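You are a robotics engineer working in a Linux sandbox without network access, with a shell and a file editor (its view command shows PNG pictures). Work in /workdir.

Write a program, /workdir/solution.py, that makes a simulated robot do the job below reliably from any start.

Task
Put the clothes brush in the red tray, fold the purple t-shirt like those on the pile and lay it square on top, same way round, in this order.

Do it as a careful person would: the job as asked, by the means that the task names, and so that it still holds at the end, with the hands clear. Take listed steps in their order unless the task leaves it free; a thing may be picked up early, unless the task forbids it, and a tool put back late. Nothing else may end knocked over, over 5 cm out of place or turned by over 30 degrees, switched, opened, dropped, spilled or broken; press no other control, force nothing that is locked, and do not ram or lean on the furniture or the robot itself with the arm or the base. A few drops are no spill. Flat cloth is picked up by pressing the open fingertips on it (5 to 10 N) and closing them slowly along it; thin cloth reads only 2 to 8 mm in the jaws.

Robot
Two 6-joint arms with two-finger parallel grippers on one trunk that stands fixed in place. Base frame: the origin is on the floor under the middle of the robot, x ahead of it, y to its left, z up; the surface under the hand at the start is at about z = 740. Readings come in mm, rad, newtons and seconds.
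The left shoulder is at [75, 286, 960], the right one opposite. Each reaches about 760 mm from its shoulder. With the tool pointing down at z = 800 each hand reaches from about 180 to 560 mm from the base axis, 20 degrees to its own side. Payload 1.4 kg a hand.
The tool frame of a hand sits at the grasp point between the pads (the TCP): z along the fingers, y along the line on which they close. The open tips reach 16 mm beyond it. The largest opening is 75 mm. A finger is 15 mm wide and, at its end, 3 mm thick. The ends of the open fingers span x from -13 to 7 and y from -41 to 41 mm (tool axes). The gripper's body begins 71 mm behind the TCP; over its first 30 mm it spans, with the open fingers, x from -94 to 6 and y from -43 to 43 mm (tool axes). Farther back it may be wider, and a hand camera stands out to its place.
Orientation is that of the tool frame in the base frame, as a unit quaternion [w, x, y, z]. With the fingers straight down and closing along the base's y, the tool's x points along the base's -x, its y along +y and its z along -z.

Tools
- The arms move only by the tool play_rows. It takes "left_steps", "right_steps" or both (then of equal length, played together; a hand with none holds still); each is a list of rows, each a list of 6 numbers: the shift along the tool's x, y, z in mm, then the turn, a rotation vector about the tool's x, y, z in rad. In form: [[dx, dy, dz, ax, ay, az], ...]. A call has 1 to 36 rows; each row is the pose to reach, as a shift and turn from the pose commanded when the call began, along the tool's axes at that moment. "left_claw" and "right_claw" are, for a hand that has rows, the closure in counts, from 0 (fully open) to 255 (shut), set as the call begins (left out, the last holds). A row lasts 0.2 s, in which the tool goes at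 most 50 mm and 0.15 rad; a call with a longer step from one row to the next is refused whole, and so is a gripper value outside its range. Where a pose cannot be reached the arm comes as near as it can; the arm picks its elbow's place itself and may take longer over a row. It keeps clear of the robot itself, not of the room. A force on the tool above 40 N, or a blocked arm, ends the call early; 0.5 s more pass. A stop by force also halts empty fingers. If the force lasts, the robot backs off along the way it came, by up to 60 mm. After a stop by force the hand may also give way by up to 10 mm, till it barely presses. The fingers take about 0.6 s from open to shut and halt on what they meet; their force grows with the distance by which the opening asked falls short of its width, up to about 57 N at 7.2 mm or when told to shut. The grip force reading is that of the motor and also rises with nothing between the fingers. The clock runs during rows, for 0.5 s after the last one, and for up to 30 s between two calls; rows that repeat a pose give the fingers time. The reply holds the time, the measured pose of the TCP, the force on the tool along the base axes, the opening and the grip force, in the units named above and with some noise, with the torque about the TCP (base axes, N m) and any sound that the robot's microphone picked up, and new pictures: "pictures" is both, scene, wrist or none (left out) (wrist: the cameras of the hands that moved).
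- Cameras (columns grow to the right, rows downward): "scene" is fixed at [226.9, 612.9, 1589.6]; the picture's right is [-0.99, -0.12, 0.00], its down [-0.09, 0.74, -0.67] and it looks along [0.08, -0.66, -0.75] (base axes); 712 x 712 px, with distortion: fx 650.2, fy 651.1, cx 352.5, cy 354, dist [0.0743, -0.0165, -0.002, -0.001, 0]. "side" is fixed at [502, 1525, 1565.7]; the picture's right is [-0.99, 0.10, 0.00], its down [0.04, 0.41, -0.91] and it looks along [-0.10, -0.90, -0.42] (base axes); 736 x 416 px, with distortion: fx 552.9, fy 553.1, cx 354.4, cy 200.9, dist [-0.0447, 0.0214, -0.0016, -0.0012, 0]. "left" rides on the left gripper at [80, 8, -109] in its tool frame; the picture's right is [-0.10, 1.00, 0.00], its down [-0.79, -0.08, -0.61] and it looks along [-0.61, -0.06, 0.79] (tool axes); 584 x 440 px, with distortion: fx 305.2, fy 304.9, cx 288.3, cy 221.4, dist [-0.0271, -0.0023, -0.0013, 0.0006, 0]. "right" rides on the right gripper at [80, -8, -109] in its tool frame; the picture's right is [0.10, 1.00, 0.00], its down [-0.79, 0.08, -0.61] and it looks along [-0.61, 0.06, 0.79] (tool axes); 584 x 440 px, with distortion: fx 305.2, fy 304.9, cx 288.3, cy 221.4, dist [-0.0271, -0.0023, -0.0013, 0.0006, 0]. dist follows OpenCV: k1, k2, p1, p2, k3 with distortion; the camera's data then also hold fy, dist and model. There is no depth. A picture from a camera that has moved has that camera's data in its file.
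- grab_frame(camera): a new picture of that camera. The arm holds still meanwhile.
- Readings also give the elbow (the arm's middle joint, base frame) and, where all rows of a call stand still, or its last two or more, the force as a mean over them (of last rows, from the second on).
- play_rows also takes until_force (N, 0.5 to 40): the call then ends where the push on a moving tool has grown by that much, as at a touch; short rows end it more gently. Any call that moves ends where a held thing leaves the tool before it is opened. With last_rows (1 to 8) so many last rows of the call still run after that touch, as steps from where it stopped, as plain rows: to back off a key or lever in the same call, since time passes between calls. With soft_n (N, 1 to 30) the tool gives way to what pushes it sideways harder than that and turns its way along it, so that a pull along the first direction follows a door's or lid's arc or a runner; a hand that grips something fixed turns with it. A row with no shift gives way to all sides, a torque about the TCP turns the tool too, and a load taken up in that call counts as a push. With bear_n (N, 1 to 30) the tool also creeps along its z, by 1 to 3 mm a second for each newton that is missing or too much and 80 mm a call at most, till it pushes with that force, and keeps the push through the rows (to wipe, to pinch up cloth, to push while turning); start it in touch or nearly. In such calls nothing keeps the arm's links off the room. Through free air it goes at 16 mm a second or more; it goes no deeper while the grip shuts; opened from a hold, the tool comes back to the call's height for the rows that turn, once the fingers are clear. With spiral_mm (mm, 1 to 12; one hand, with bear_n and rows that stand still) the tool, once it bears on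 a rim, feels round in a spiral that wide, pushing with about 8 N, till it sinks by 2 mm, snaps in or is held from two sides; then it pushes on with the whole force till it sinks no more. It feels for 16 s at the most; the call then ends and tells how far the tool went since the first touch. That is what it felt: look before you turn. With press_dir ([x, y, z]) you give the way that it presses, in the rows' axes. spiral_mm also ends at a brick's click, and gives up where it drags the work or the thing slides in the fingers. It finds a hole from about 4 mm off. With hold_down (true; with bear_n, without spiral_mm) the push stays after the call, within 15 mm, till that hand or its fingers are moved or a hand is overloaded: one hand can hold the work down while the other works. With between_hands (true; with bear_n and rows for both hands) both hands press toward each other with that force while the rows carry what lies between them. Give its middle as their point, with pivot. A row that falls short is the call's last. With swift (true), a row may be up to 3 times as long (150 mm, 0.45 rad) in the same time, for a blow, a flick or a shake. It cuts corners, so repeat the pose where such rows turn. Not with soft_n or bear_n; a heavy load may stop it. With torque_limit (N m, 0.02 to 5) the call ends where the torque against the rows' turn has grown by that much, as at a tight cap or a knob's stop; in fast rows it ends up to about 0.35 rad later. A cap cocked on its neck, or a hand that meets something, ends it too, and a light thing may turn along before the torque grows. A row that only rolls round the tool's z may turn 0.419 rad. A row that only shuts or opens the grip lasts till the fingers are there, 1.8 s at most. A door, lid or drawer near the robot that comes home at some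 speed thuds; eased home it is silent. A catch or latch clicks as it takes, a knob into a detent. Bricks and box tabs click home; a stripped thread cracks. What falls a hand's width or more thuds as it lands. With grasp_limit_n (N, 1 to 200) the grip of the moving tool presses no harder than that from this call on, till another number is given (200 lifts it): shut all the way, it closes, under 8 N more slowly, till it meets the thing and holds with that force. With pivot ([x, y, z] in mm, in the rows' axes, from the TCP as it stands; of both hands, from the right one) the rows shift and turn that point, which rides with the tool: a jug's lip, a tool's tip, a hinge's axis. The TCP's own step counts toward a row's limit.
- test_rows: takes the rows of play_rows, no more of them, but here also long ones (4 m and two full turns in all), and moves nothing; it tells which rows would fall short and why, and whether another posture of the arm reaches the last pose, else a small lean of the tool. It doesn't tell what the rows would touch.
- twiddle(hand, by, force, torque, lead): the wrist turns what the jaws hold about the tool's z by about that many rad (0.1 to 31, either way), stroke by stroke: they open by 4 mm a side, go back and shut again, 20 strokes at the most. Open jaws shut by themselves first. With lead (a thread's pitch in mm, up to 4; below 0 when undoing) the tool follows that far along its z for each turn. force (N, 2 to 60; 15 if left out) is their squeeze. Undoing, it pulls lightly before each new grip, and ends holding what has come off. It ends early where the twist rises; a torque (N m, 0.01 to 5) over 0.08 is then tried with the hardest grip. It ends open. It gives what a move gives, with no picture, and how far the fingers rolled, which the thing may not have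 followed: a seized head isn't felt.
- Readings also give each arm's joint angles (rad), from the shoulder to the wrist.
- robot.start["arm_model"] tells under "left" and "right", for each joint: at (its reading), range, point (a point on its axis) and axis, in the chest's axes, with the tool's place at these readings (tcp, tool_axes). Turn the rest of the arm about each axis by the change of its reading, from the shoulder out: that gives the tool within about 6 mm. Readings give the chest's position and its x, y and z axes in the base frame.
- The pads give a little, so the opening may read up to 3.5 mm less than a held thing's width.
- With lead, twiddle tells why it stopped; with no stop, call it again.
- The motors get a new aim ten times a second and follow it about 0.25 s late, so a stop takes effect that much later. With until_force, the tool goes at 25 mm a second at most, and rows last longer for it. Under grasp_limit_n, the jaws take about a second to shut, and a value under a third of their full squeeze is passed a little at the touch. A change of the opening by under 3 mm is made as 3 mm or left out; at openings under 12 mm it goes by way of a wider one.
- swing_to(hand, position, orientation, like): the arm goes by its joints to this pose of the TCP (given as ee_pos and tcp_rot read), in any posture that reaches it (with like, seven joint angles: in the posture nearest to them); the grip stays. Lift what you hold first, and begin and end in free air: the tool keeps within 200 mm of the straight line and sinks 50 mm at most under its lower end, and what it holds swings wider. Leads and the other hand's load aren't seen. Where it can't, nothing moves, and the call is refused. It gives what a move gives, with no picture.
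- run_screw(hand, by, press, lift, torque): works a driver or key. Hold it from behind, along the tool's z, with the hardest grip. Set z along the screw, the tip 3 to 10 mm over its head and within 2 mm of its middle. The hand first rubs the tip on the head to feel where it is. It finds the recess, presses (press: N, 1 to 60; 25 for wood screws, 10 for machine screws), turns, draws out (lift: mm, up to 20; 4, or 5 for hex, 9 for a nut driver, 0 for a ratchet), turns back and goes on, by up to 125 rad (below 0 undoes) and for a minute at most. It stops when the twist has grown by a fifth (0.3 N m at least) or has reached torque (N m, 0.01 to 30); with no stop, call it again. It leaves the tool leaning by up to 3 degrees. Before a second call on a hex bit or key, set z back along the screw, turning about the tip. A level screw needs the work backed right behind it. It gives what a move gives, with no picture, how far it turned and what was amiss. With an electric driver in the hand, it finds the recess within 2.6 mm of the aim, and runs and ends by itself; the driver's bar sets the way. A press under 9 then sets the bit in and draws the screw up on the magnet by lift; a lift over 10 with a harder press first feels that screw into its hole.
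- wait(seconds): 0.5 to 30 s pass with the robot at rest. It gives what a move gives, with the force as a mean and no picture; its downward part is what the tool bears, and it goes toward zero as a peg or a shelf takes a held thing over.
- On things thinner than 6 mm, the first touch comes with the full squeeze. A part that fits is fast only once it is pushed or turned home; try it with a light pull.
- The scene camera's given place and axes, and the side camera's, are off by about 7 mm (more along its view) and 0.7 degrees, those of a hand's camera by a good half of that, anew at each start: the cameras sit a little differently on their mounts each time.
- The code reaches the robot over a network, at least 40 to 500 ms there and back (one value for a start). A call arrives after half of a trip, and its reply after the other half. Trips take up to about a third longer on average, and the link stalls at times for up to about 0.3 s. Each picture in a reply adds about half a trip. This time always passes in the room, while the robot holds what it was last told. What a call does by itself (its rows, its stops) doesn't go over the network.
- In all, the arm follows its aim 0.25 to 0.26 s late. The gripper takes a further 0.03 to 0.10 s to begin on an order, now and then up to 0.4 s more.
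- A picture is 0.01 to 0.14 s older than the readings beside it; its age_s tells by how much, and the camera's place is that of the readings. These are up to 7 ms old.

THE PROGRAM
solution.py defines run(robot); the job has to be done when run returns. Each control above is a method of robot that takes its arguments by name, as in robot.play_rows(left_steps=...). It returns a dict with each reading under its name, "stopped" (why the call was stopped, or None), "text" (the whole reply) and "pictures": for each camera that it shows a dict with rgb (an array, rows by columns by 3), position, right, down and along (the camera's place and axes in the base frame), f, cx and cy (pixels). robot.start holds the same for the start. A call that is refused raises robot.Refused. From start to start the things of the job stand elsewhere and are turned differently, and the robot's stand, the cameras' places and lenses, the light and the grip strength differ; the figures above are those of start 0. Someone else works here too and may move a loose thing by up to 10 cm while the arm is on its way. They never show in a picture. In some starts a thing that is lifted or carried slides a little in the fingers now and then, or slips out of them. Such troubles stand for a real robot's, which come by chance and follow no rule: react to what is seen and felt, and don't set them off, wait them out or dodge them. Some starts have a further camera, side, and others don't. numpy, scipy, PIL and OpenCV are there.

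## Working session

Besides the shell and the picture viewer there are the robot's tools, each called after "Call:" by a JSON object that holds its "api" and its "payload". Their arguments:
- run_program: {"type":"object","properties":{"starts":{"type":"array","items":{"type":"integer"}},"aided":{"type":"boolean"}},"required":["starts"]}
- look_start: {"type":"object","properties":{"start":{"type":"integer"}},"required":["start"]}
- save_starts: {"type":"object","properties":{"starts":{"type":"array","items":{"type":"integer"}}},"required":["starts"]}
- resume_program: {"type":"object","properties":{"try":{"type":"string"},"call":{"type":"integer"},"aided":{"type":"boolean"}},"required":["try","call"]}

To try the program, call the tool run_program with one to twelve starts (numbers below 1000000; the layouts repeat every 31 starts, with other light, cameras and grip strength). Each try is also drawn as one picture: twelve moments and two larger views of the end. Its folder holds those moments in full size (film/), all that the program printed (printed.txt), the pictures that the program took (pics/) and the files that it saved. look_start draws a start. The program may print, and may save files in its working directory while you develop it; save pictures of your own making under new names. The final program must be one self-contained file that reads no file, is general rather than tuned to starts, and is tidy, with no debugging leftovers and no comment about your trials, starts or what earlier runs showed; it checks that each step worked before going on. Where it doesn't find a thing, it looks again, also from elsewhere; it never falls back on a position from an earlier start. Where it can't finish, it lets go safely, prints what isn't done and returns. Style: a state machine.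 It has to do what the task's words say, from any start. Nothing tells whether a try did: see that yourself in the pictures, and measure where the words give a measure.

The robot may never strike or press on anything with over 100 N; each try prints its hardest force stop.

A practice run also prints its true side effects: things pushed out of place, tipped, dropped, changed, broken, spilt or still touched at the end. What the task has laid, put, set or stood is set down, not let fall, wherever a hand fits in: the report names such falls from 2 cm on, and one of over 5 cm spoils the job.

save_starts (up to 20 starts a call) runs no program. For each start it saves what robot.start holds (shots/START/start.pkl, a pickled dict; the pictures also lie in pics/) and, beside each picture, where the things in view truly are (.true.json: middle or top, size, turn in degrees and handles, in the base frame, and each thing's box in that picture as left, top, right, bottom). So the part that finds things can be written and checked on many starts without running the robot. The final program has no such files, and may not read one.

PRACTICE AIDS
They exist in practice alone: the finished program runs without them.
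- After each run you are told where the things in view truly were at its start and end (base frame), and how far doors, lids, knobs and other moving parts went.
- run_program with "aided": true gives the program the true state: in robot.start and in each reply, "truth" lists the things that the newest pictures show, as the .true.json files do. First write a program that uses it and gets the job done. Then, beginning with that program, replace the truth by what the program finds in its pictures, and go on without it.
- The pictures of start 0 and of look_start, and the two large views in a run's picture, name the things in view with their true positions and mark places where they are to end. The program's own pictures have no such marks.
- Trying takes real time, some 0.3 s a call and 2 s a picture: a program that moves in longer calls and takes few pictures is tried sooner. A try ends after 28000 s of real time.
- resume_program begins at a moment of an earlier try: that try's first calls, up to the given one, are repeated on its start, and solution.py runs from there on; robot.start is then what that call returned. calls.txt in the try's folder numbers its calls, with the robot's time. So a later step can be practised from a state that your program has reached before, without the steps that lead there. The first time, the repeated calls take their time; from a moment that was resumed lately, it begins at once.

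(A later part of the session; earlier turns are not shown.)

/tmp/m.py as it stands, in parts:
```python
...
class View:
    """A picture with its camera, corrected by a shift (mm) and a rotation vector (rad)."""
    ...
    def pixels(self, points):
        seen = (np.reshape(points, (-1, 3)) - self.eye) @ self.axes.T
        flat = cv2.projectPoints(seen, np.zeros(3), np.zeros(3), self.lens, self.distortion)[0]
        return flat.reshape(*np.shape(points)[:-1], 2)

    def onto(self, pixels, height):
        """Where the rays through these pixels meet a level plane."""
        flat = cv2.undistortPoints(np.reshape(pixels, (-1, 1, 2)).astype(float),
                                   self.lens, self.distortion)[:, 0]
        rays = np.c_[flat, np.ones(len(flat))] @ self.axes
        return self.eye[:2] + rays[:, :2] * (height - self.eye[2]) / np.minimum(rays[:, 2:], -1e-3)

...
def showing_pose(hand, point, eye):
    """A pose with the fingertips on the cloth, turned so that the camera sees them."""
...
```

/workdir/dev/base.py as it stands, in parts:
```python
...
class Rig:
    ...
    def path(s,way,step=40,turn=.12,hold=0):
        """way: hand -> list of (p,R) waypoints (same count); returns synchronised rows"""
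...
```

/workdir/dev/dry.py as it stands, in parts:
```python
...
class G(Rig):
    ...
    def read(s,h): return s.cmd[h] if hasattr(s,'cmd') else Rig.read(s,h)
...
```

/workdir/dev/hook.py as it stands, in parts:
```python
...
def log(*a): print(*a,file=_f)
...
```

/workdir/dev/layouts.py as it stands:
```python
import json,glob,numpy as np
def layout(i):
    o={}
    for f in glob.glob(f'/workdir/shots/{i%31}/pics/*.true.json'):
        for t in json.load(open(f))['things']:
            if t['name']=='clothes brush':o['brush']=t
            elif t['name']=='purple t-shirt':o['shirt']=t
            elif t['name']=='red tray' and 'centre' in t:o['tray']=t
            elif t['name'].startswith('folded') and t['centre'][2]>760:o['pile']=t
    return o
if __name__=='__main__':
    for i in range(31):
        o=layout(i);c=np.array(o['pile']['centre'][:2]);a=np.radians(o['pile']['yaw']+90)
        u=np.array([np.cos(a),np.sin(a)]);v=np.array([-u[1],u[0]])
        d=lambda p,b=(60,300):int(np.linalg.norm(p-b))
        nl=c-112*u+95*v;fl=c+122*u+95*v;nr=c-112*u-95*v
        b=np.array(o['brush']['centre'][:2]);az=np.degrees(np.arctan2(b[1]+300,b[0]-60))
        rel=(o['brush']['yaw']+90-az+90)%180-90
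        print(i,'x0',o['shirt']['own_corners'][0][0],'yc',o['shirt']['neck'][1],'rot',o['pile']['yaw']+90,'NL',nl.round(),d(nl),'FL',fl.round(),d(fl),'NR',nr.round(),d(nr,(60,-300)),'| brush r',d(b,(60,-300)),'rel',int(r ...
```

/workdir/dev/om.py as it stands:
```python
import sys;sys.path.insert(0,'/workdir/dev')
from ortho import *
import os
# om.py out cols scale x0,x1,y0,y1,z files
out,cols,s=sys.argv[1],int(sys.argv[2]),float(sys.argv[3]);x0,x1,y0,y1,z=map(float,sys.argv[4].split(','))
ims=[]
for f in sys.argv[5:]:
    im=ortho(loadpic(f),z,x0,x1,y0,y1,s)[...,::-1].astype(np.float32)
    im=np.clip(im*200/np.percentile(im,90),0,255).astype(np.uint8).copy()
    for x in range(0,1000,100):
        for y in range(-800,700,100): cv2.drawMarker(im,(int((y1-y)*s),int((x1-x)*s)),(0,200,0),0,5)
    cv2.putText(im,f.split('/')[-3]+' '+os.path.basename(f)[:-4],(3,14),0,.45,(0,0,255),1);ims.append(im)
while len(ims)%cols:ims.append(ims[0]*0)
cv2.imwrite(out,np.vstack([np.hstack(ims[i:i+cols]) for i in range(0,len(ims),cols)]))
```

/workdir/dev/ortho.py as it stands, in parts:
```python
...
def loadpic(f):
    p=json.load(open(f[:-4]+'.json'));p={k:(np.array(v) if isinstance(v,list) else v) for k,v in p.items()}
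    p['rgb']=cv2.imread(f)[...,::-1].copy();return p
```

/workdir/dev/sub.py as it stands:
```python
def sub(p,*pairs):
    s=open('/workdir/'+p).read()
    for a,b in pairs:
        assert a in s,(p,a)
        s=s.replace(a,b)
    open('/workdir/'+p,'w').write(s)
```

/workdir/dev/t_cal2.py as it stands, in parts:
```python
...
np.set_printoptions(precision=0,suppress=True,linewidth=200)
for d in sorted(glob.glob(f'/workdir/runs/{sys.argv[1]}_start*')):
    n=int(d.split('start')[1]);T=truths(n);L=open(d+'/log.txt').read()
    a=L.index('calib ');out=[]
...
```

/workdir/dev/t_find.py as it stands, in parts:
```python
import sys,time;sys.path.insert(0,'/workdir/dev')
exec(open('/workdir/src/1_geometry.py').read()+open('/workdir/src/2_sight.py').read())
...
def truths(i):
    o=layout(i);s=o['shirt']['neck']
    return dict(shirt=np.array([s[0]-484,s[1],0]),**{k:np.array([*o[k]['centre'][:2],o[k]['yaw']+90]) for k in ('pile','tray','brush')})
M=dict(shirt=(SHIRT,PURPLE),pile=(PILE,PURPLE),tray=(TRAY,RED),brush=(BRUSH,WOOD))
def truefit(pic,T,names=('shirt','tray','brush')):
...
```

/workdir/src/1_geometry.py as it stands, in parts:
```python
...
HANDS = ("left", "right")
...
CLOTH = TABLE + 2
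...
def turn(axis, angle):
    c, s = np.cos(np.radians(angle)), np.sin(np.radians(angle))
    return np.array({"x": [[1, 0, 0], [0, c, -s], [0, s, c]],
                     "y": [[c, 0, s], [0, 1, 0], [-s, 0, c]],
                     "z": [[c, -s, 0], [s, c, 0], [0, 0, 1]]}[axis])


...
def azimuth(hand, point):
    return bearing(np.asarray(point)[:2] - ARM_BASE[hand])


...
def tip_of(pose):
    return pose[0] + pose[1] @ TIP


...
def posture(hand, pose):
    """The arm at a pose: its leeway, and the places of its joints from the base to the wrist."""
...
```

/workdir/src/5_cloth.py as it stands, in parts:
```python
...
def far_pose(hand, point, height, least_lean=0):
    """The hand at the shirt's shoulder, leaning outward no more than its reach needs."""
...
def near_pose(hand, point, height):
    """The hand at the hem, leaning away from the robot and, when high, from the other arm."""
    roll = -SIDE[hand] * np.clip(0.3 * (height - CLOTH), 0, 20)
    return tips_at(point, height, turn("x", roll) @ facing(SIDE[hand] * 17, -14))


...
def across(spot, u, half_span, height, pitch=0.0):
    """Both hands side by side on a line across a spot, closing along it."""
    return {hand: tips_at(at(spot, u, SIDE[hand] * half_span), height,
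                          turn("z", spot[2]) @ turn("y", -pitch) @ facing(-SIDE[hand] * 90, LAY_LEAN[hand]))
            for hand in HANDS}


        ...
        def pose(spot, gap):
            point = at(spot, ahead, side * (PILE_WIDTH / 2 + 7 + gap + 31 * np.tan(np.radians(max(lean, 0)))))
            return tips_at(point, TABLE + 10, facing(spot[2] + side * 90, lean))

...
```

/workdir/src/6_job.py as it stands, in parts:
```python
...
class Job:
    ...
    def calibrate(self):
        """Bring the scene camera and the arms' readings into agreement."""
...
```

View /workdir/view/a.png

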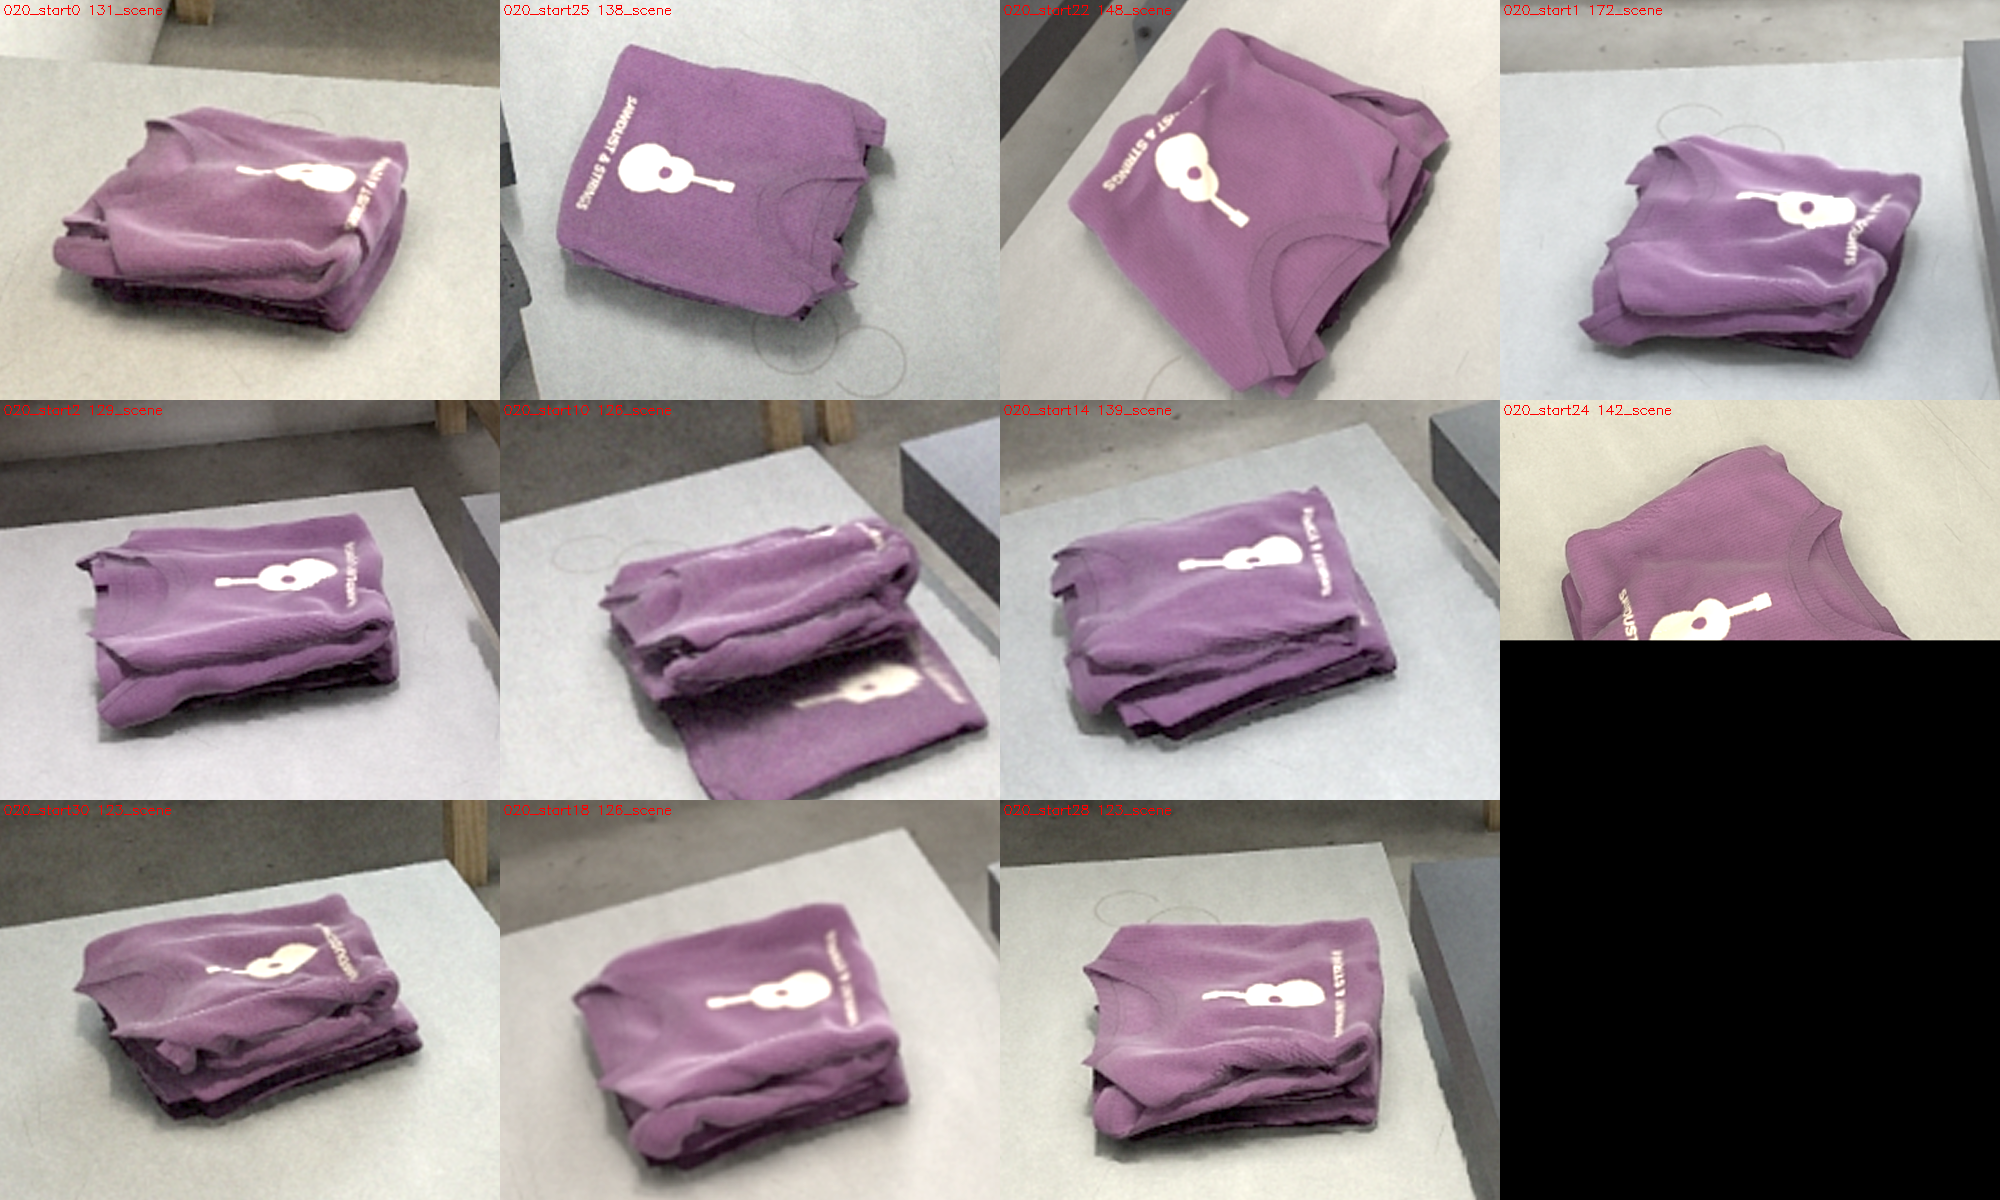

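```bash
cd /workdir; cat > dev/score.py <<'E'
"""score.py run [starts]: the last true state in the top slab's frame"""
import sys,re,glob,ast,os,numpy as np
sys.path.insert(0,'/workdir/dev')
from layouts import layout
def loc(s,p):
    a=np.radians(s[2]);R=np.array([[np.cos(a),-np.sin(a)],[np.sin(a),np.cos(a)]]);p=np.array(p,float);return np.c_[(p[:,:2]-s[:2])@R,p[:,2]]
def f(p):return '%4d,%4d,%2d'%(p[0],p[1],p[2]-781)
ds=[f'/workdir/runs/{sys.argv[1]}_start{s}' for s in sys.argv[2:]] or sorted(glob.glob(f'/workdir/runs/{sys.argv[1]}_start*'),key=lambda d:int(d.split('start')[1]))
print('start   NL           NR           FL           FR          | hemL         hemR        | neck        top | pile off, bottom off | variant')
for d in ds:
    n=int(d.split('start')[1]);L=open(d+'/log.txt').read()
    sh=re.findall(r'truth shirt (\{.*\})',L);sl=re.findall(r'truth folded purple t-shirt (\[.*\]) ([-\d.]+) (\d+)',L)
    S=ast.literal_eval(sh[-1]);slabs=[(ast.literal_eval(a),float(b)) for a,b,c in sl]
    top=[s for s in slabs if s[0][2]>760][-1];bot=[s for s in slabs if s[0][2]<=760][-1]
    t0=[s for s in slabs if s[0][2]>760][0];b0=[s for s in slabs if s[0][2]<=760][0]
    s=np.array([*top[0][:2],top[1]]);C=loc(s,S['corners']);O=loc(s,S['own_corners']);N=loc(s,[S['neck']])[0]
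    pick=lambda a,b:C[np.argmax(a*C[:,0]+b*C[:,1])]
    v=re.search(r'variant (\{.*?\})',L)
    print('%5d'%n,*[f(pick(*k)) for k in((-1,1),(-1,-1),(1,1),(1,-1))],'|',f(O[0]),f(O[1]),'|',f(N),'%2d'%(S['top_z']-781),'| %2d %2d° %2d'%(np.hypot(*(np.array(top[0])-t0[0])[:2]),top[1]-t0[1],np.hypot(*(np.array(bot[0])-b0[0])[:2])),'|',(v[1] if v else '').replace("'",'').replace(' ',''),'TROUBLES %d'%L.count('TROUBLE') if 'TROUBLE' in L else '')
E
python3 dev/score.py 020; cat dev/t_find.py | head -40; cat dev/t_cal.py
```

```text
start   NL           NR           FL           FR          | hemL         hemR        | neck        top | pile off, bottom off | variant
    0 -105,  98,33 -112, -89, 6  132,  98,-6  116,-104,-12 |  134,  93, 3  106, -64, 8 |  101,  -8,19 43 | 18 -3° 11 | {} 
    1 -113,  98,17 -127, -78,22  114, 124,-14  101, -82, 5 |  107, 125,-23  114, -52,11 |   94,  -7,18 45 | 19  1° 17 | {MIDDLE_INSET:42} TROUBLES 6
    2 -103, 104,23 -107, -82,26  125, 121,-18  128, -96, 4 |  125, 121,-18  134, -89,11 |  110, -14, 9 37 | 21 -2° 16 | {HEM_PINCH:(26,112),SHOULDER_PINCH:(460,86)} TROUBLES 1
import sys,time;sys.path.insert(0,'/workdir/dev')
exec(open('/workdir/src/1_geometry.py').read()+open('/workdir/src/2_sight.py').read())
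from ortho import loadpic
from layouts import layout
def truths(i):
    o=layout(i);s=o['shirt']['neck']
    return dict(shirt=np.array([s[0]-484,s[1],0]),**{k:np.array([*o[k]['centre'][:2],o[k]['yaw']+90]) for k in ('pile','tray','brush')})
M=dict(shirt=(SHIRT,PURPLE),pile=(PILE,PURPLE),tray=(TRAY,RED),brush=(BRUSH,WOOD))
def truefit(pic,T,names=('shirt','tray','brush')):
    v=View(pic,np.zeros(6));px={}
    for k in names:
        sh,hue=M[k];h=sh[:,2].mean();sp=v.find(sh,hue,.3)
        if sp is None or apart(sp,T[k])>45:continue
        o=np.concatenate(v.outlines(hue,h));o=o[gaps_to(v.silhouette(sh,sp,h),o)<7]
        px[k]=v.pixels(np.c_[o,np.full(len(o),h)])
    sc=np.r_[7,7,7,[np.radians(.5)]*3]
    def f(c):
        w=View(pic,c*sc)
        return np.concatenate([c*4]+[gaps_to(w.silhouette(M[k][0],T[k],M[k][0][:,2].mean()),w.onto(p,M[k][0][:,2].mean())) for k,p in px.items()])
    return least_squares(f,np.zeros(6),loss='soft_l1',f_scale=3).x*sc
if __name__=='__main__':
  for i in range(31):
    pic=loadpic(f'/workdir/shots/{i}/pics/000_scene.png');T=truths(i);c=truefit(pic,T)
    t=time.process_time();v=View(pic,c);out=[]
    for k,(sh,hue) in M.items():
        s=v.find(sh,hue,.3)
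        out.append(f'{k} '+('      none      ' if s is None else '%4.0f %4.0f %4.0f  %.2f'%(*(s-T[k])[:2],nearest_axis(s[2]-T[k][2],0),v.share)))
    print('%2d'%i,' | '.join(out),'%.2fs'%(time.process_time()-t),np.round(c[:3]),np.round(np.degrees(c[3:]),1))
import sys,pickle,glob
exec(open('/workdir/src/1_geometry.py').read()+open('/workdir/src/2_sight.py').read())
rows=[]
for d in sorted(glob.glob('/workdir/runs/017_start*'))[int(sys.argv[1]):int(sys.argv[2])]:
    c,data=pickle.load(open(d+'/calib.pkl','rb'));row=[]
    for h,pic,pose,hp in data[1:]:
        v=View(pic,c);t=tip_of(pose);px=v.pixels(t);k=250/(130*pic['f']/((t-v.eye)@v.axes[2]))
        M=np.array([[k,0,125-k*px[0]],[0,k,165-k*px[1]]])
        im=cv2.warpAffine(pic['rgb'][...,::-1],M,(250,240),flags=cv2.INTER_CUBIC);im=np.clip(im*1.7,0,255).astype(np.uint8)
        q=v.pixels(np.array([pose[0]+pose[1]@o for o in ([7,3,16],[7,-3,16],[-7,-3,16],[-7,3,16],[7,3,16],[7,3,-20])]))
        cv2.polylines(im,[(np.c_[q,np.ones(6)]@M.T).round().astype(np.int32)],False,(0,255,0),1)
        cv2.putText(im,d[-7:]+' '+h,(3,14),0,.45,(0,255,255),1);row.append(im)
    rows.append(np.hstack(row))
cv2.imwrite('/workdir/view/a.png',np.vstack(rows))Traceback (most recent call last):
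  File "/workdir/dev/score.py", line 14, in <module>
    top=[s for s in slabs if s[0][2]>760][-1];bot=[s for s in slabs if s[0][2]<=760][-1]
                                                  ~~~~~~~~~~~~~~~~~~~~~~~~~~~~~~~~~~^^^^
IndexError: list index out of range
```

```bash
cd /workdir; python3 - <<'E'
import sys;sys.path.insert(0,'dev')
from sub import sub
sub('dev/score.py',("bot=[s for s in slabs if s[0][2]<=760][-1]","bots=[s for s in slabs if s[0][2]<=760] or [top];bot=bots[-1]"),("b0=[s for s in slabs if s[0][2]<=760][0]","b0=bots[0]"))
E
python3 dev/score.py 020
cat > dev/t_bias.py <<'E'
import sys,re,glob
sys.path.insert(0,'/workdir/dev')
from t_find import *
np.set_printoptions(precision=0,suppress=True,linewidth=200)
A=[];ims=[]
for d in sorted(glob.glob(f'/workdir/runs/{sys.argv[1]}_start*')):
    n=int(d.split('start')[1]);T=truths(n);L=open(d+'/log.txt').read();L=L[:L.index('calib ')]
    pics=sorted(glob.glob(d+'/pics/*_scene.png'));c=truefit(loadpic(pics[1]),T)
    tips=re.findall(r'\] move<touch<g<calibrate.*\n +(\w+) tip \[([^\]]*)\] off \[([^\]]*)\]',L);pxs=re.findall(r'\ntouch .*\) ([-\d.e]+) (\[[^\]]*\]|None)',L)
    out=[];row=[]
    for (h,tip,off),(ht,px),f in zip(tips,pxs,pics[2:]):
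        if px=='None':out.append('none');continue
        v=View(loadpic(f),c);tip=np.array(tip.split(),float);px=np.array(px[1:-1].split(),float)
        e=v.onto(px,CLOTH)[0]-tip[:2];away=(tip-v.eye)[:2];el=np.degrees(np.arctan2(v.eye[2]-742,np.linalg.norm(away)));away/=np.linalg.norm(away)
        out.append(f'{h[0]} {e} away {e@away:3.0f} el {el:.0f} h {float(ht):.0f}');A.append((h=='left',np.sign(v.eye[1]),*e,e@away))
        k=160/(70*v.picture['f']/((tip-v.eye)@v.axes[2]));M=np.array([[k,0,80-k*px[0]],[0,k,100-k*px[1]]])
        im=cv2.warpAffine(v.picture['rgb'][...,::-1],M,(160,160),flags=cv2.INTER_CUBIC);im=np.clip(im*150./np.percentile(im,80),0,255).astype(np.uint8)
        cv2.drawMarker(im,(80,100),(0,255,0),0,7);q=M@np.r_[v.pixels(np.r_[tip[:2],742]),1];cv2.drawMarker(im,tuple(int(a) for a in q),(0,255,255),1,7);row.append(im)
    ims.append(np.vstack((row+[row[0]*0]*4)[:4]))
    print(n,v.eye,*out,sep=' | ')
A=np.array(A)
for l in(1,0):
    for s in(1,-1):m=(A[:,0]==l)&(A[:,1]==s);print('left' if l else 'right','cam',s,A[m,2:].mean(0),A[m,2:].std(0))
cv2.imwrite('/workdir/view/a.png',np.hstack(ims))
E
python3 dev/t_bias.py 020
```

```text
start   NL           NR           FL           FR          | hemL         hemR        | neck        top | pile off, bottom off | variant
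    0 -105,  98,33 -112, -89, 6  132,  98,-6  116,-104,-12 |  134,  93, 3  106, -64, 8 |  101,  -8,19 43 | 18 -3° 11 | {} 
    1 -113,  98,17 -127, -78,22  114, 124,-14  101, -82, 5 |  107, 125,-23  114, -52,11 |   94,  -7,18 45 | 19  1° 17 | {MIDDLE_INSET:42} TROUBLES 6
    2 -103, 104,23 -107, -82,26  125, 121,-18  128, -96, 4 |  125, 121,-18  134, -89,11 |  110, -14, 9 37 | 21 -2° 16 | {HEM_PINCH:(26,112),SHOULDER_PINCH:(460,86)} TROUBLES 1
    8 -129, 548,-33 -187, 328,-39  313, 414,-31  309, 264,-35 | -146, 509,-39 -178, 373,-40 |  302, 321,-39 -17 |  0  0°  0 | {LAY_DRAG:40} TROUBLES 8
   10 -111,  70,37 -119, -96,-17  105, 101,24  105, -88,-5 |   98,  94,21   89, -47,-4 |  107,  -2, 4 59 | 15 -4° 111 | {FLAP_DRAG:40} 
   14  -75,  89, 9 -113, -96,28  140,  59,-15  118,-107,-4 |  140,  14,-8  126, -88, 3 |  111, -45,11 36 | 15 -5°  6 | {HEM_PINCH:(26,100),SHOULDER_PINCH:(460,100),MIDDLE_INSET:55} TROUBLES 1
   18 -101,  92,27 -115, -96,22  116, 103, 4  121,-120,-19 |  116, 103, 4  125,-111,-15 |  108, -26, 7 44 | 20 -2° 14 | {LAY_PITCH:35} 
   22 -102,  94,20 -119, -91,11  108, 126,-23  119,-107, 5 |  108, 126,-23  122, -81,11 |  111, -36,14 39 |  8 -2°  3 | {HEM_PINCH:(26,104),SHOULDER_PINCH:(460,96)} 
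   24  -94, 104,15 -117, -85,12  115, 128,-34  116, -85,11 |  112, 120,-39  113, -64,13 |  110, -25, 7 41 | 12 -1° 12 | {MIDDLE_DEPTH:22} 
   25 -103,  84,27 -103,-117,27  118,  80, 3  119, -99,29 |  128,  60,12  128, -82,-4 |  106, -41,17 41 | 26 -4° 24 | {MIDDLE_INSET:60} 
   28 -104,  86,34 -123, -95,13  114, 105,-11   88,-118,-3 |  111, 104,-22   96, -79,11 |  109,  -8, 6 43 | 20 -2° 18 | {LAY_PITCH:0} 
   30  -92,  83,29 -117, -92,17  111,  89,24   97,-125,15 |  111,  89,24  105, -85, 5 |  115, -25, 4 45 | 10 -7°  2 | {LAY_DRAG:0} 
0 | [ 218.  617. 1592.] | l [-4. -3.] away   3 el 55 h -4 | l [ 1. -1.] away   2 el 53 h -0 | r [0. 1.] away  -1 el 48 h 0 | r [-0. -2.] away   2 el 46 h 0
1 | [ 351.  988. 1825.] | l [-3. -3.] away   3 el 55 h 0 | l [-2. -2.] away   2 el 54 h 0 | r [  6. -11.] away  11 el 49 h -4 | r [  5. -10.] away  11 el 48 h -6
10 | [ 679.  669. 1489.] | l [-10. -16.] away  19 el 48 h -5 | l [ -7. -10.] away  11 el 53 h -1 | r [ 4. -7.] away   4 el 42 h -4 | r [ 1. -5.] away   5 el 44 h -3
14 | [ 647.  678. 1583.] | l [10. -2.] away  -3 el 53 h 6 | l [ 4. -7.] away   6 el 57 h 4 | r [0. 7.] away  -6 el 47 h 5 | r [-1. -3.] away   3 el 48 h 7
18 | [ 604.  588. 1641.] | l [-1.  3.] away  -2 el 58 h -3 | l [-1.  1.] away  -1 el 62 h -4 | r [ 1. -2.] away   1 el 52 h 1 | r [ 0. -3.] away   3 el 53 h -1
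2 | [ 436.  759. 1399.] | l [-1.  1.] away  -1 el 42 h -3 | l [ 2. -2.] away   3 el 43 h -3 | r [ 4. -9.] away   8 el 36 h -1 | r [ 2. -3.] away   3 el 35 h -1
22 | [ 671. -476. 1667.] | none | l [-1.  3.] away   3 el 55 h -1 | l [1. 5.] away   4 el 58 h -1 | r [-1.  3.] away   3 el 60 h -0 | r [-0.  3.] away   3 el 64 h 1
24 | [ 118. -478. 1659.] | l [3. 5.] away   6 el 52 h 5 | l [2. 6.] away   6 el 48 h 1 | r [  4. -12.] away  -9 el 58 h 3 | none | none | none
25 | [   98. -1316.  2176.] | l [-0.  0.] away   0 el 46 h 1 | l [1. 3.] away   3 el 44 h 1 | r [-2. 11.] away  10 el 49 h 0 | r [-2.  9.] away   8 el 49 h 4
28 | [ 385.  690. 1517.] | l [ 2. -7.] away   7 el 53 h 4 | l [ 2. -9.] away  10 el 53 h 3 | r [-2.  1.] away  -1 el 46 h 1 | r [-1. -1.] away   1 el 44 h 1
30 | [ 719.  959. 1633.] | l [7. 1.] away  -4 el 40 h -2 | l [ 2. -1.] away   0 el 43 h -5 | r [2. 1.] away  -2 el 36 h 2 | r [ 0. -3.] away   3 el 37 h 1
8 | [  674. -1014.  1725.] | l [1. 2.] away   2 el 39 h 3 | l [0. 5.] away   5 el 39 h 0 | r [-1.  7.] away   7 el 43 h -1 | r [-1.  5.] away   6 el 45 h 1
left cam 1 [-0. -4.  3.] [5. 5. 6.]
left cam -1 [1. 4. 4.] [1. 2. 2.]
right cam 1 [ 1. -3.  3.] [2. 4. 4.]
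right cam -1 [-0.  4.  4.] [2. 7. 6.]
```

View /workdir/view/a.png

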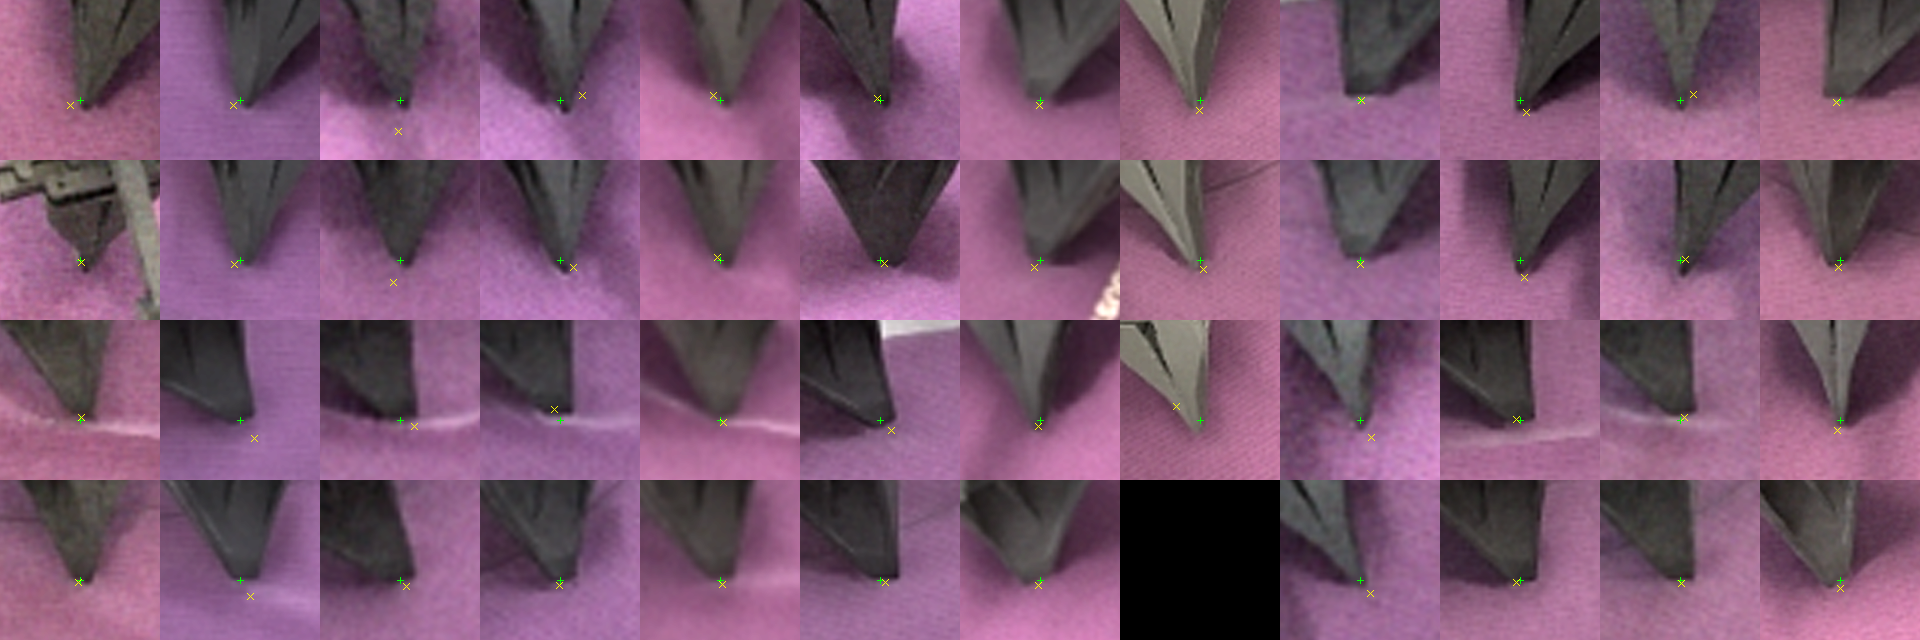

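```bash
cd /workdir; cat > dev/at.py <<'E'
"""at.py run state k cam starts...: the first picture of that camera in the k-th (from 0) visit of a state"""
import sys,re,glob,json
r,state,k,cam=sys.argv[1:5]
for s in sys.argv[5:]:
    d=f'/workdir/runs/{r}_start{s}';ts=[float(t) for t in re.findall(r'STATE %s ([\d.]+)'%state,open(d+'/log.txt').read())]
    if len(ts)<=max(int(k),-int(k)-1):continue
    for l in open(d+'/calls.txt'):
        n,t,_,c=l.split()[:4];f=f'{d}/pics/{int(n):03d}_{cam}.png'
        if float(t)>=ts[int(k)] and glob.glob(f):print(f);break
E
python3 dev/om.py view/a.png 6 0.55 150,760,-300,300,742 $(for st in "find_flat_shirt 0" "find_flat_shirt -1" "find_strip 0"; do python3 dev/at.py 020 $st scene 18 0 2 14 28 30; done); grep -h 'truth shirt' runs/020_start18/log.txt | cut -c1-140 | head -5;  grep -A2 'move<touch' runs/020_start18/log.txt | grep tip
```

```text
   truth shirt {'own_corners': [[184.0, 192.0, 742.0], [184.0, -172.0, 743.0], [571.0, -265.0, 743.0], [571.0, 284.0, 743.0]], 'corners': [[
   truth shirt {'own_corners': [[189.0, 192.0, 742.0], [203.0, -171.0, 742.0], [570.0, -261.0, 742.0], [571.0, 285.0, 741.0]], 'corners': [[
   truth shirt {'own_corners': [[179.0, 196.0, 742.0], [200.0, -167.0, 743.0], [559.0, -254.0, 742.0], [569.0, 284.0, 742.0]], 'corners': [[
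   truth shirt {'own_corners': [[179.0, 196.0, 742.0], [200.0, -167.0, 743.0], [559.0, -254.0, 742.0], [569.0, 284.0, 742.0]], 'corners': [[
   truth shirt {'own_corners': [[179.0, 196.0, 742.0], [200.0, -167.0, 743.0], [559.0, -254.0, 742.0], [569.0, 284.0, 742.0]], 'corners': [[
    left tip [329.7 107.3 746.6] off [ 4.1  1.1 18.9] lag [0. 0. 0.] rot [ 0.7 -1.4  0.2] F [-2.7, 0.9, 10.0] w 0.0 41.7
    left tip [530.7 125.9 747.9] off [ 5.1 -0.8 20.2] lag [0. 0. 0.] rot [ 0.4 -1.5  0.2] F [-4.2, 1.6, 5.7] w 0.0 41.7
    right tip [338.8 -64.2 745.3] off [12.8  9.7 16.1] lag [0. 0. 0.] rot [ 2.5 -3.2  0. ] F [-2.6, -1.7, 8.4] w 0.0 46.1
    right tip [532.6 -88.6 746.1] off [ 6.5  4.8 16.9] lag [0. 0. 0.] rot [ 1.2 -1.8  0.3] F [-3.0, -1.2, 4.2] w 0.0 46.7
```

View /workdir/view/a.png

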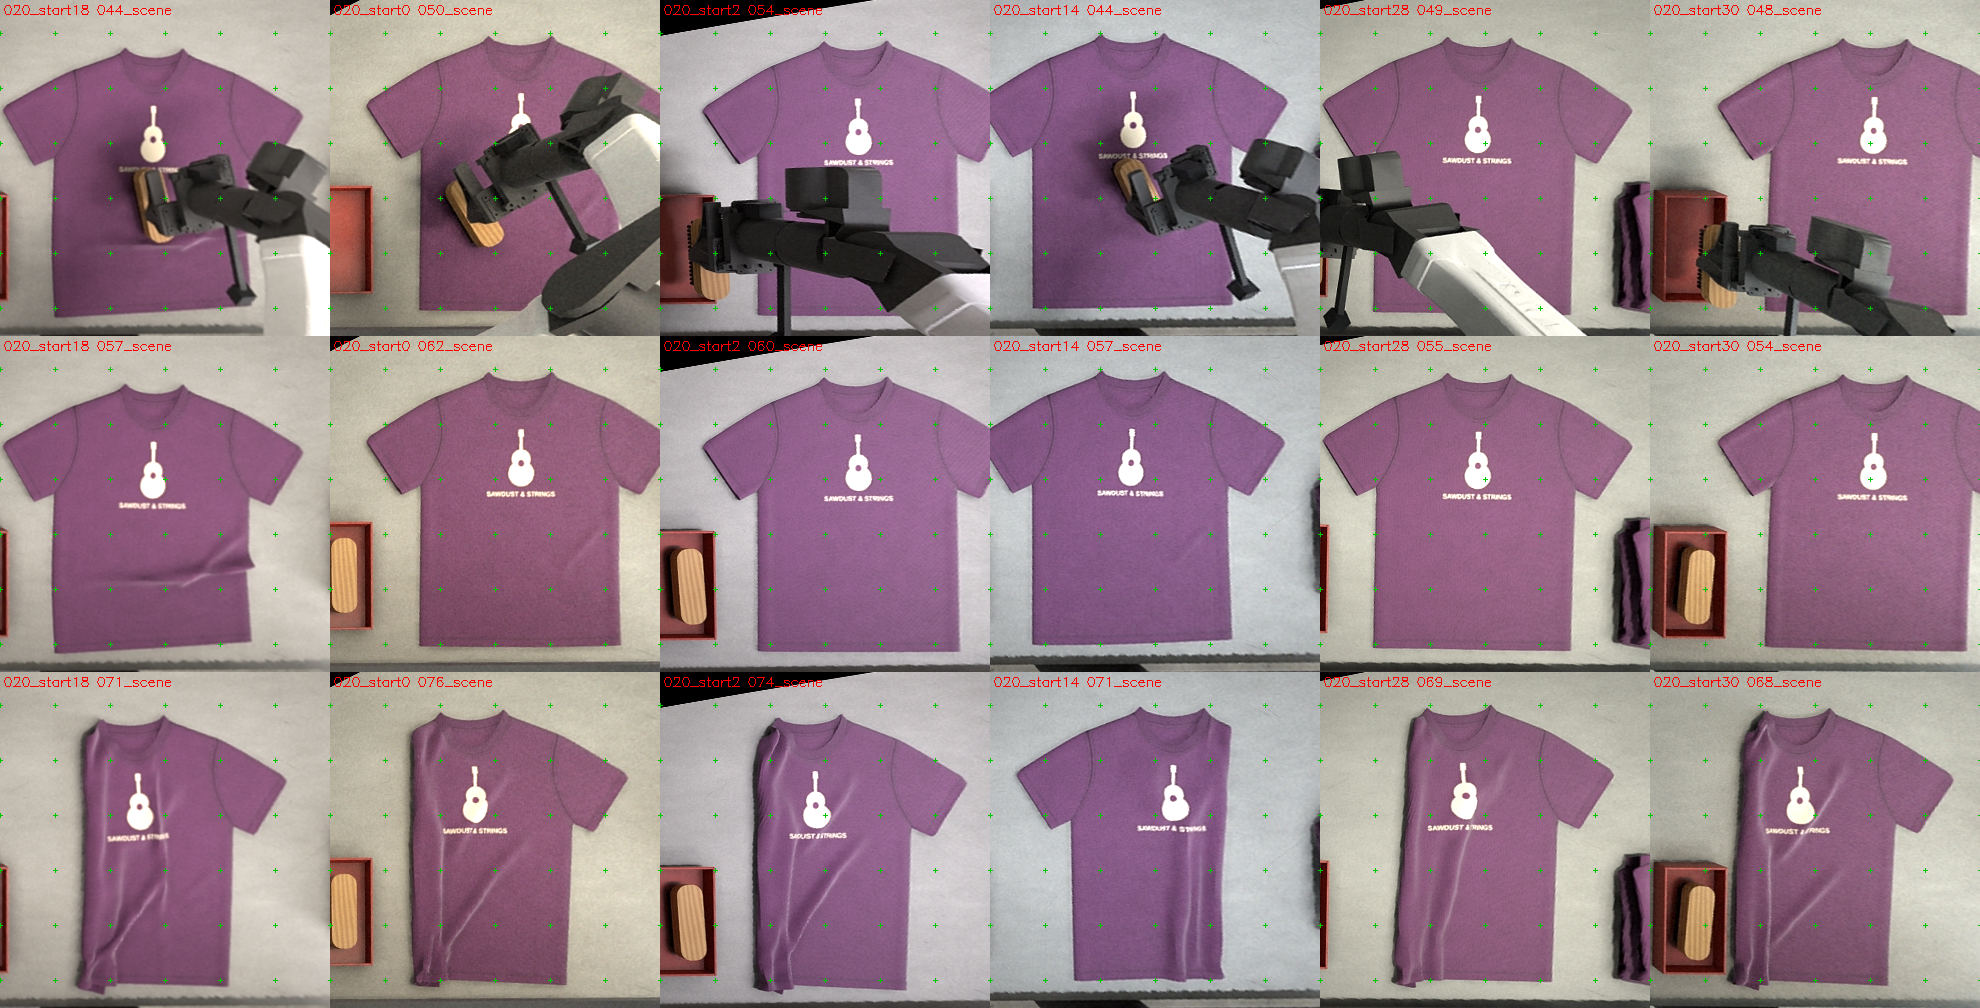

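```bash
cd /workdir; grep STATE runs/020_start18/log.txt | head -12; sed -n '40,60p' runs/020_start18/calls.txt; ls runs/020_start18/pics/*scene.png | xargs -n1 basename | tr '\n' ' '
```

```text
STATE calibrate 0.0 cpu 0.4
STATE calibrate 0.0 cpu 0.4
STATE find_brush 31.5 cpu 1.1
STATE pass_brush 36.3 cpu 1.3
STATE find_brush 56.9 cpu 1.4
STATE brush_to_tray 61.9 cpu 1.7
STATE find_brush 81.9 cpu 1.9
STATE find_flat_shirt 84.9 cpu 2.1
STATE fold_side 84.9 cpu 2.2
STATE find_flat_shirt 105.9 cpu 2.4
STATE fold_side 109.3 cpu 2.5
STATE find_strip 130.5 cpu 2.7
40 77.1 s grab_frame
41 79.0 s play_rows
42 80.2 s play_rows
43 81.9 s play_rows
44 84.9 s play_rows
45 85.2 s grab_frame
46 85.7 s grab_frame
47 90.9 s play_rows
48 91.1 s grab_frame
49 92.7 s play_rows
50 95.6 s play_rows
51 98.6 s play_rows
52 102.0 s play_rows
53 103.3 s play_rows
54 105.9 s play_rows
55 109.3 s play_rows
56 109.6 s grab_frame
57 115.0 s play_rows
58 115.2 s grab_frame
59 116.8 s play_rows
60 120.1 s play_rows
000_scene.png 002_scene.png 006_scene.png 011_scene.png 016_scene.png 021_scene.png 025_scene.png 028_scene.png 041_scene.png 044_scene.png 051_scene.png 057_scene.png 058_scene.png 061_scene.png 071_scene.png 073_scene.png 083_scene.png 085_scene.png 092_scene.png 094_scene.png 113_scene.png 115_scene.png 126_scene.png 
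```

```bash
cd /workdir; cat > dev/at.py <<'E'
"""at.py run state k cam starts...: the first picture of that camera in the k-th (from 0) visit of a state; cam+n skips n"""
import sys,re,glob,json
r,state,k,cam=sys.argv[1:5];skip=int(cam.split('+')[1]) if '+' in cam else 0;cam=cam.split('+')[0]
for s in sys.argv[5:]:
    d=f'/workdir/runs/{r}_start{s}';ts=[float(t) for t in re.findall(r'STATE %s ([\d.]+)'%state,open(d+'/log.txt').read())]
    if len(ts)<=max(int(k),-int(k)-1):continue
    T=[float(l.split()[1]) for l in open(d+'/calls.txt') if 'grab_frame' in l];P=[f for f in sorted(glob.glob(d+'/pics/*.png')) if '/000_' not in f]
    F=[f for t,f in zip(T,P) if t>=ts[int(k)] and f.endswith(cam+'.png')]
    if len(F)>skip:print(F[skip])
E
python3 dev/om.py view/a.png 6 0.9 160,720,-130,170,746 $(python3 dev/at.py 020 find_strip 0 scene 0 25 22 1 2 10 14 24 30 8 18 28)
```

```text
(no output)
```

View /workdir/view/a.png

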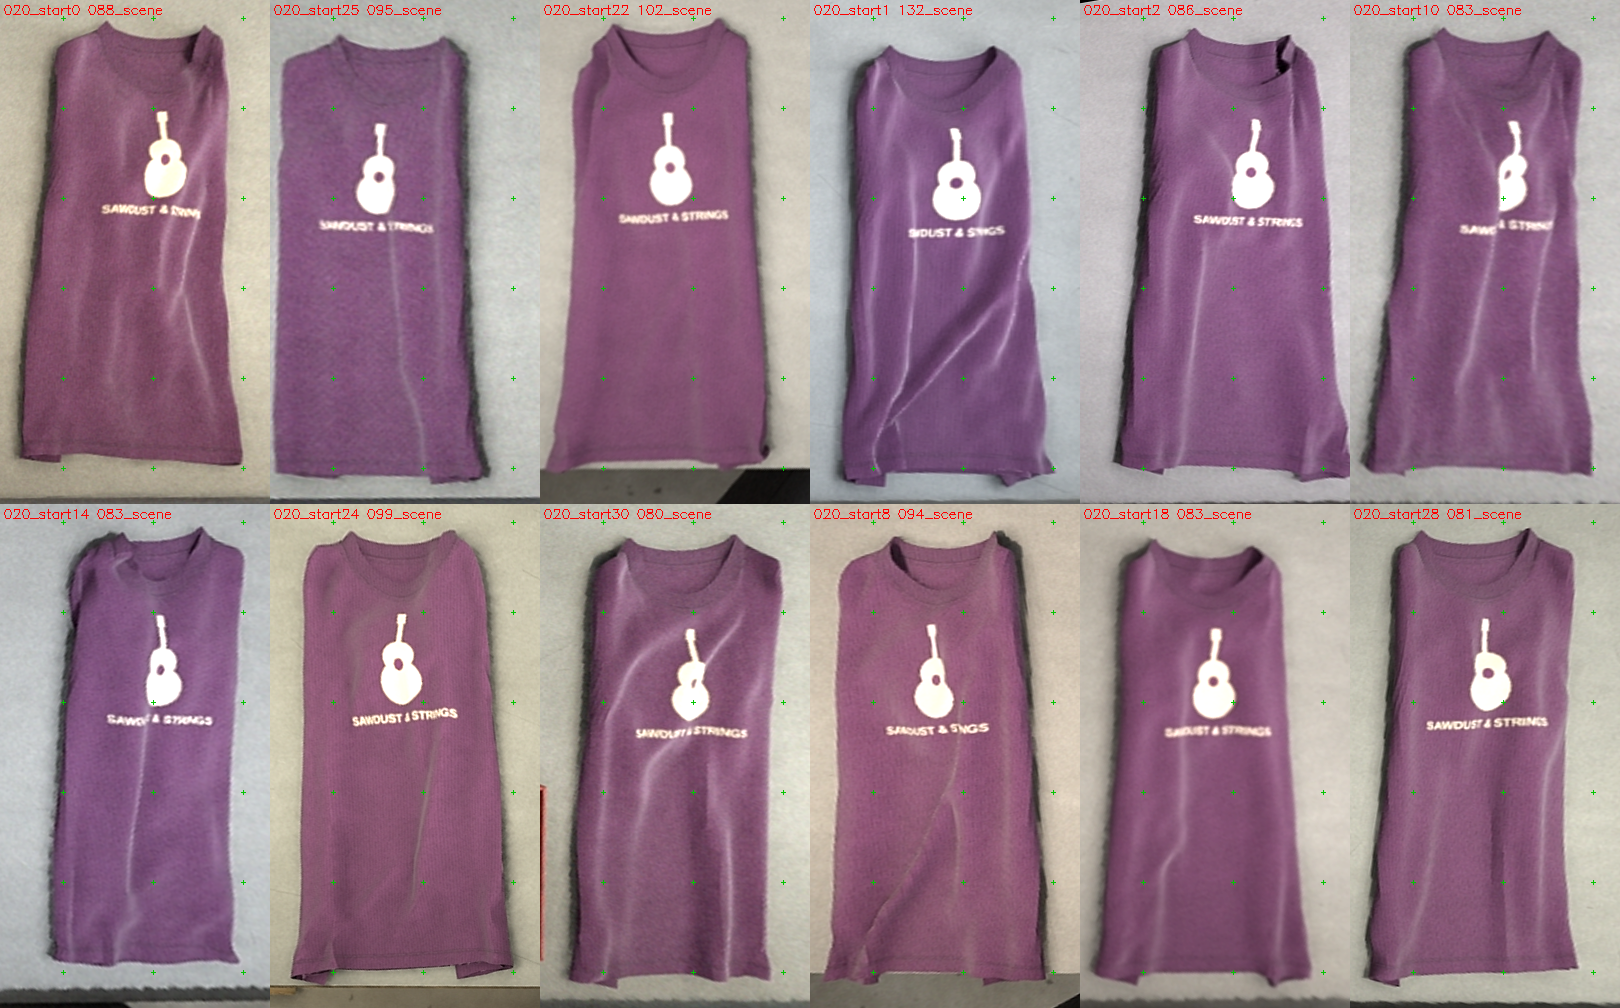

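```bash
cd /workdir; cat > dev/t_slide.py <<'E'
import sys,re,glob,json
for f in sorted(glob.glob('/workdir/src/[1-5]*.py')):exec(open(f).read())
np.set_printoptions(precision=1,suppress=True,linewidth=200)
D=[]
for d in sorted(glob.glob('/workdir/runs/020_start*')):
    L=open(d+'/log.txt').read();eye=np.array(json.load(open(d+'/pics/000_scene.json'))['position'])
    for who,body in re.findall(r'\] (grip<pinch<\w+|move<touch<g).*\n((?:    \w+ tip.*\n)+)',L):
        for h,tip,off in re.findall(r'(\w+) tip \[([^\]]*)\] off \[([^\]]*)\]',body):
            tip=np.array(tip.split(),float);off=np.array(off.split(),float);p=tip-off
            if 'touch' in who:k,pose='touch',showing_pose(h,p[:2],eye)
            elif 'onto' in who:k,pose='mid',across(np.r_[p[:2],0],0,0,CLOTH)[h]
            elif p[0]>500:k,pose='far',far_pose(h,p[:2],CLOTH)
            else:k,pose='near',near_pose(h,p[:2],CLOTH)
            D.append((k,h,pose,off))
def levers(h,pose):
    j=posture(h,pose)[1];tip=tip_of(pose);across=turn('z',azimuth(h,j[4]))[:,1];hinge=np.cross((j[4]-j[3])/73.9,across)
    return np.array([np.cross(a,tip-p) for a,p in((across,j[1]),(across,j[2]),(across,j[3]),(hinge,j[4]),(pose[1][:,2],j[4]))])
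Lv=[levers(h,p) for k,h,p,o in D]
def pred(c,l):s=(l*(np.r_[1,c]*l[:,2])[:,None]).sum(0);return s[:2]/s[2]
r=least_squares(lambda c:np.concatenate([pred(c,l)*d[3][2]-d[3][:2] for l,d in zip(Lv,D)]),[1,3,3,3],loss='soft_l1',f_scale=2,bounds=(0,100));print(r.x)
for k in('touch','far','near','mid'):
    for h in HANDS:
        I=[i for i,d in enumerate(D) if d[:2]==(k,h)];o=np.array([D[i][3] for i in I]);p=np.array([pred(r.x,Lv[i])*D[i][3][2] for i in I])
        print(k,h,len(I),'off',o.mean(0),o.std(0),'pred',p.mean(0),'resid',(o[:,:2]-p).mean(0),(o[:,:2]-p).std(0))
E
python3 dev/t_slide.py
```

```text
[0.  2.8 2.6 0. ]
touch left 25 off [ 3.8 -1.9 16.3] [2.6 2.5 3.1] pred [ 6.9 -2.3] resid [-3.1  0.4] [1.1 1.6]
touch right 26 off [ 4.1  4.3 16.6] [3.1 2.4 3.3] pred [6.4 4.9] resid [-2.3 -0.6] [1.7 1.8]
far left 13 off [ 8.5 -4.6 19.5] [2.9 2.7 6.3] pred [ 9.2 -3.5] resid [-0.7 -1.2] [1.2 2.3]
far right 12 off [ 8.2  7.2 18.3] [2.1 2.3 4.2] pred [8.1 3.8] resid [0.1 3.4] [1.2 1.4]
near left 15 off [-0.2 -6.5 18.8] [1.6 2.4 3.6] pred [-0.7 -7.7] resid [0.5 1.2] [1.4 2.6]
near right 15 off [ 0.7  6.6 20.5] [1.5 1.8 2.9] pred [0.4 8.6] resid [ 0.2 -2. ] [1.4 3.1]
mid left 12 off [ 12.3 -11.7  24.7] [3.8 2.4 5.5] pred [12.3 -8.9] resid [ 0.1 -2.8] [3.4 2.1]
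mid right 11 off [ 8.9  7.7 24.4] [3.  3.6 2. ] pred [10.9  8.4] resid [-1.9 -0.8] [3.7 3.8]
```

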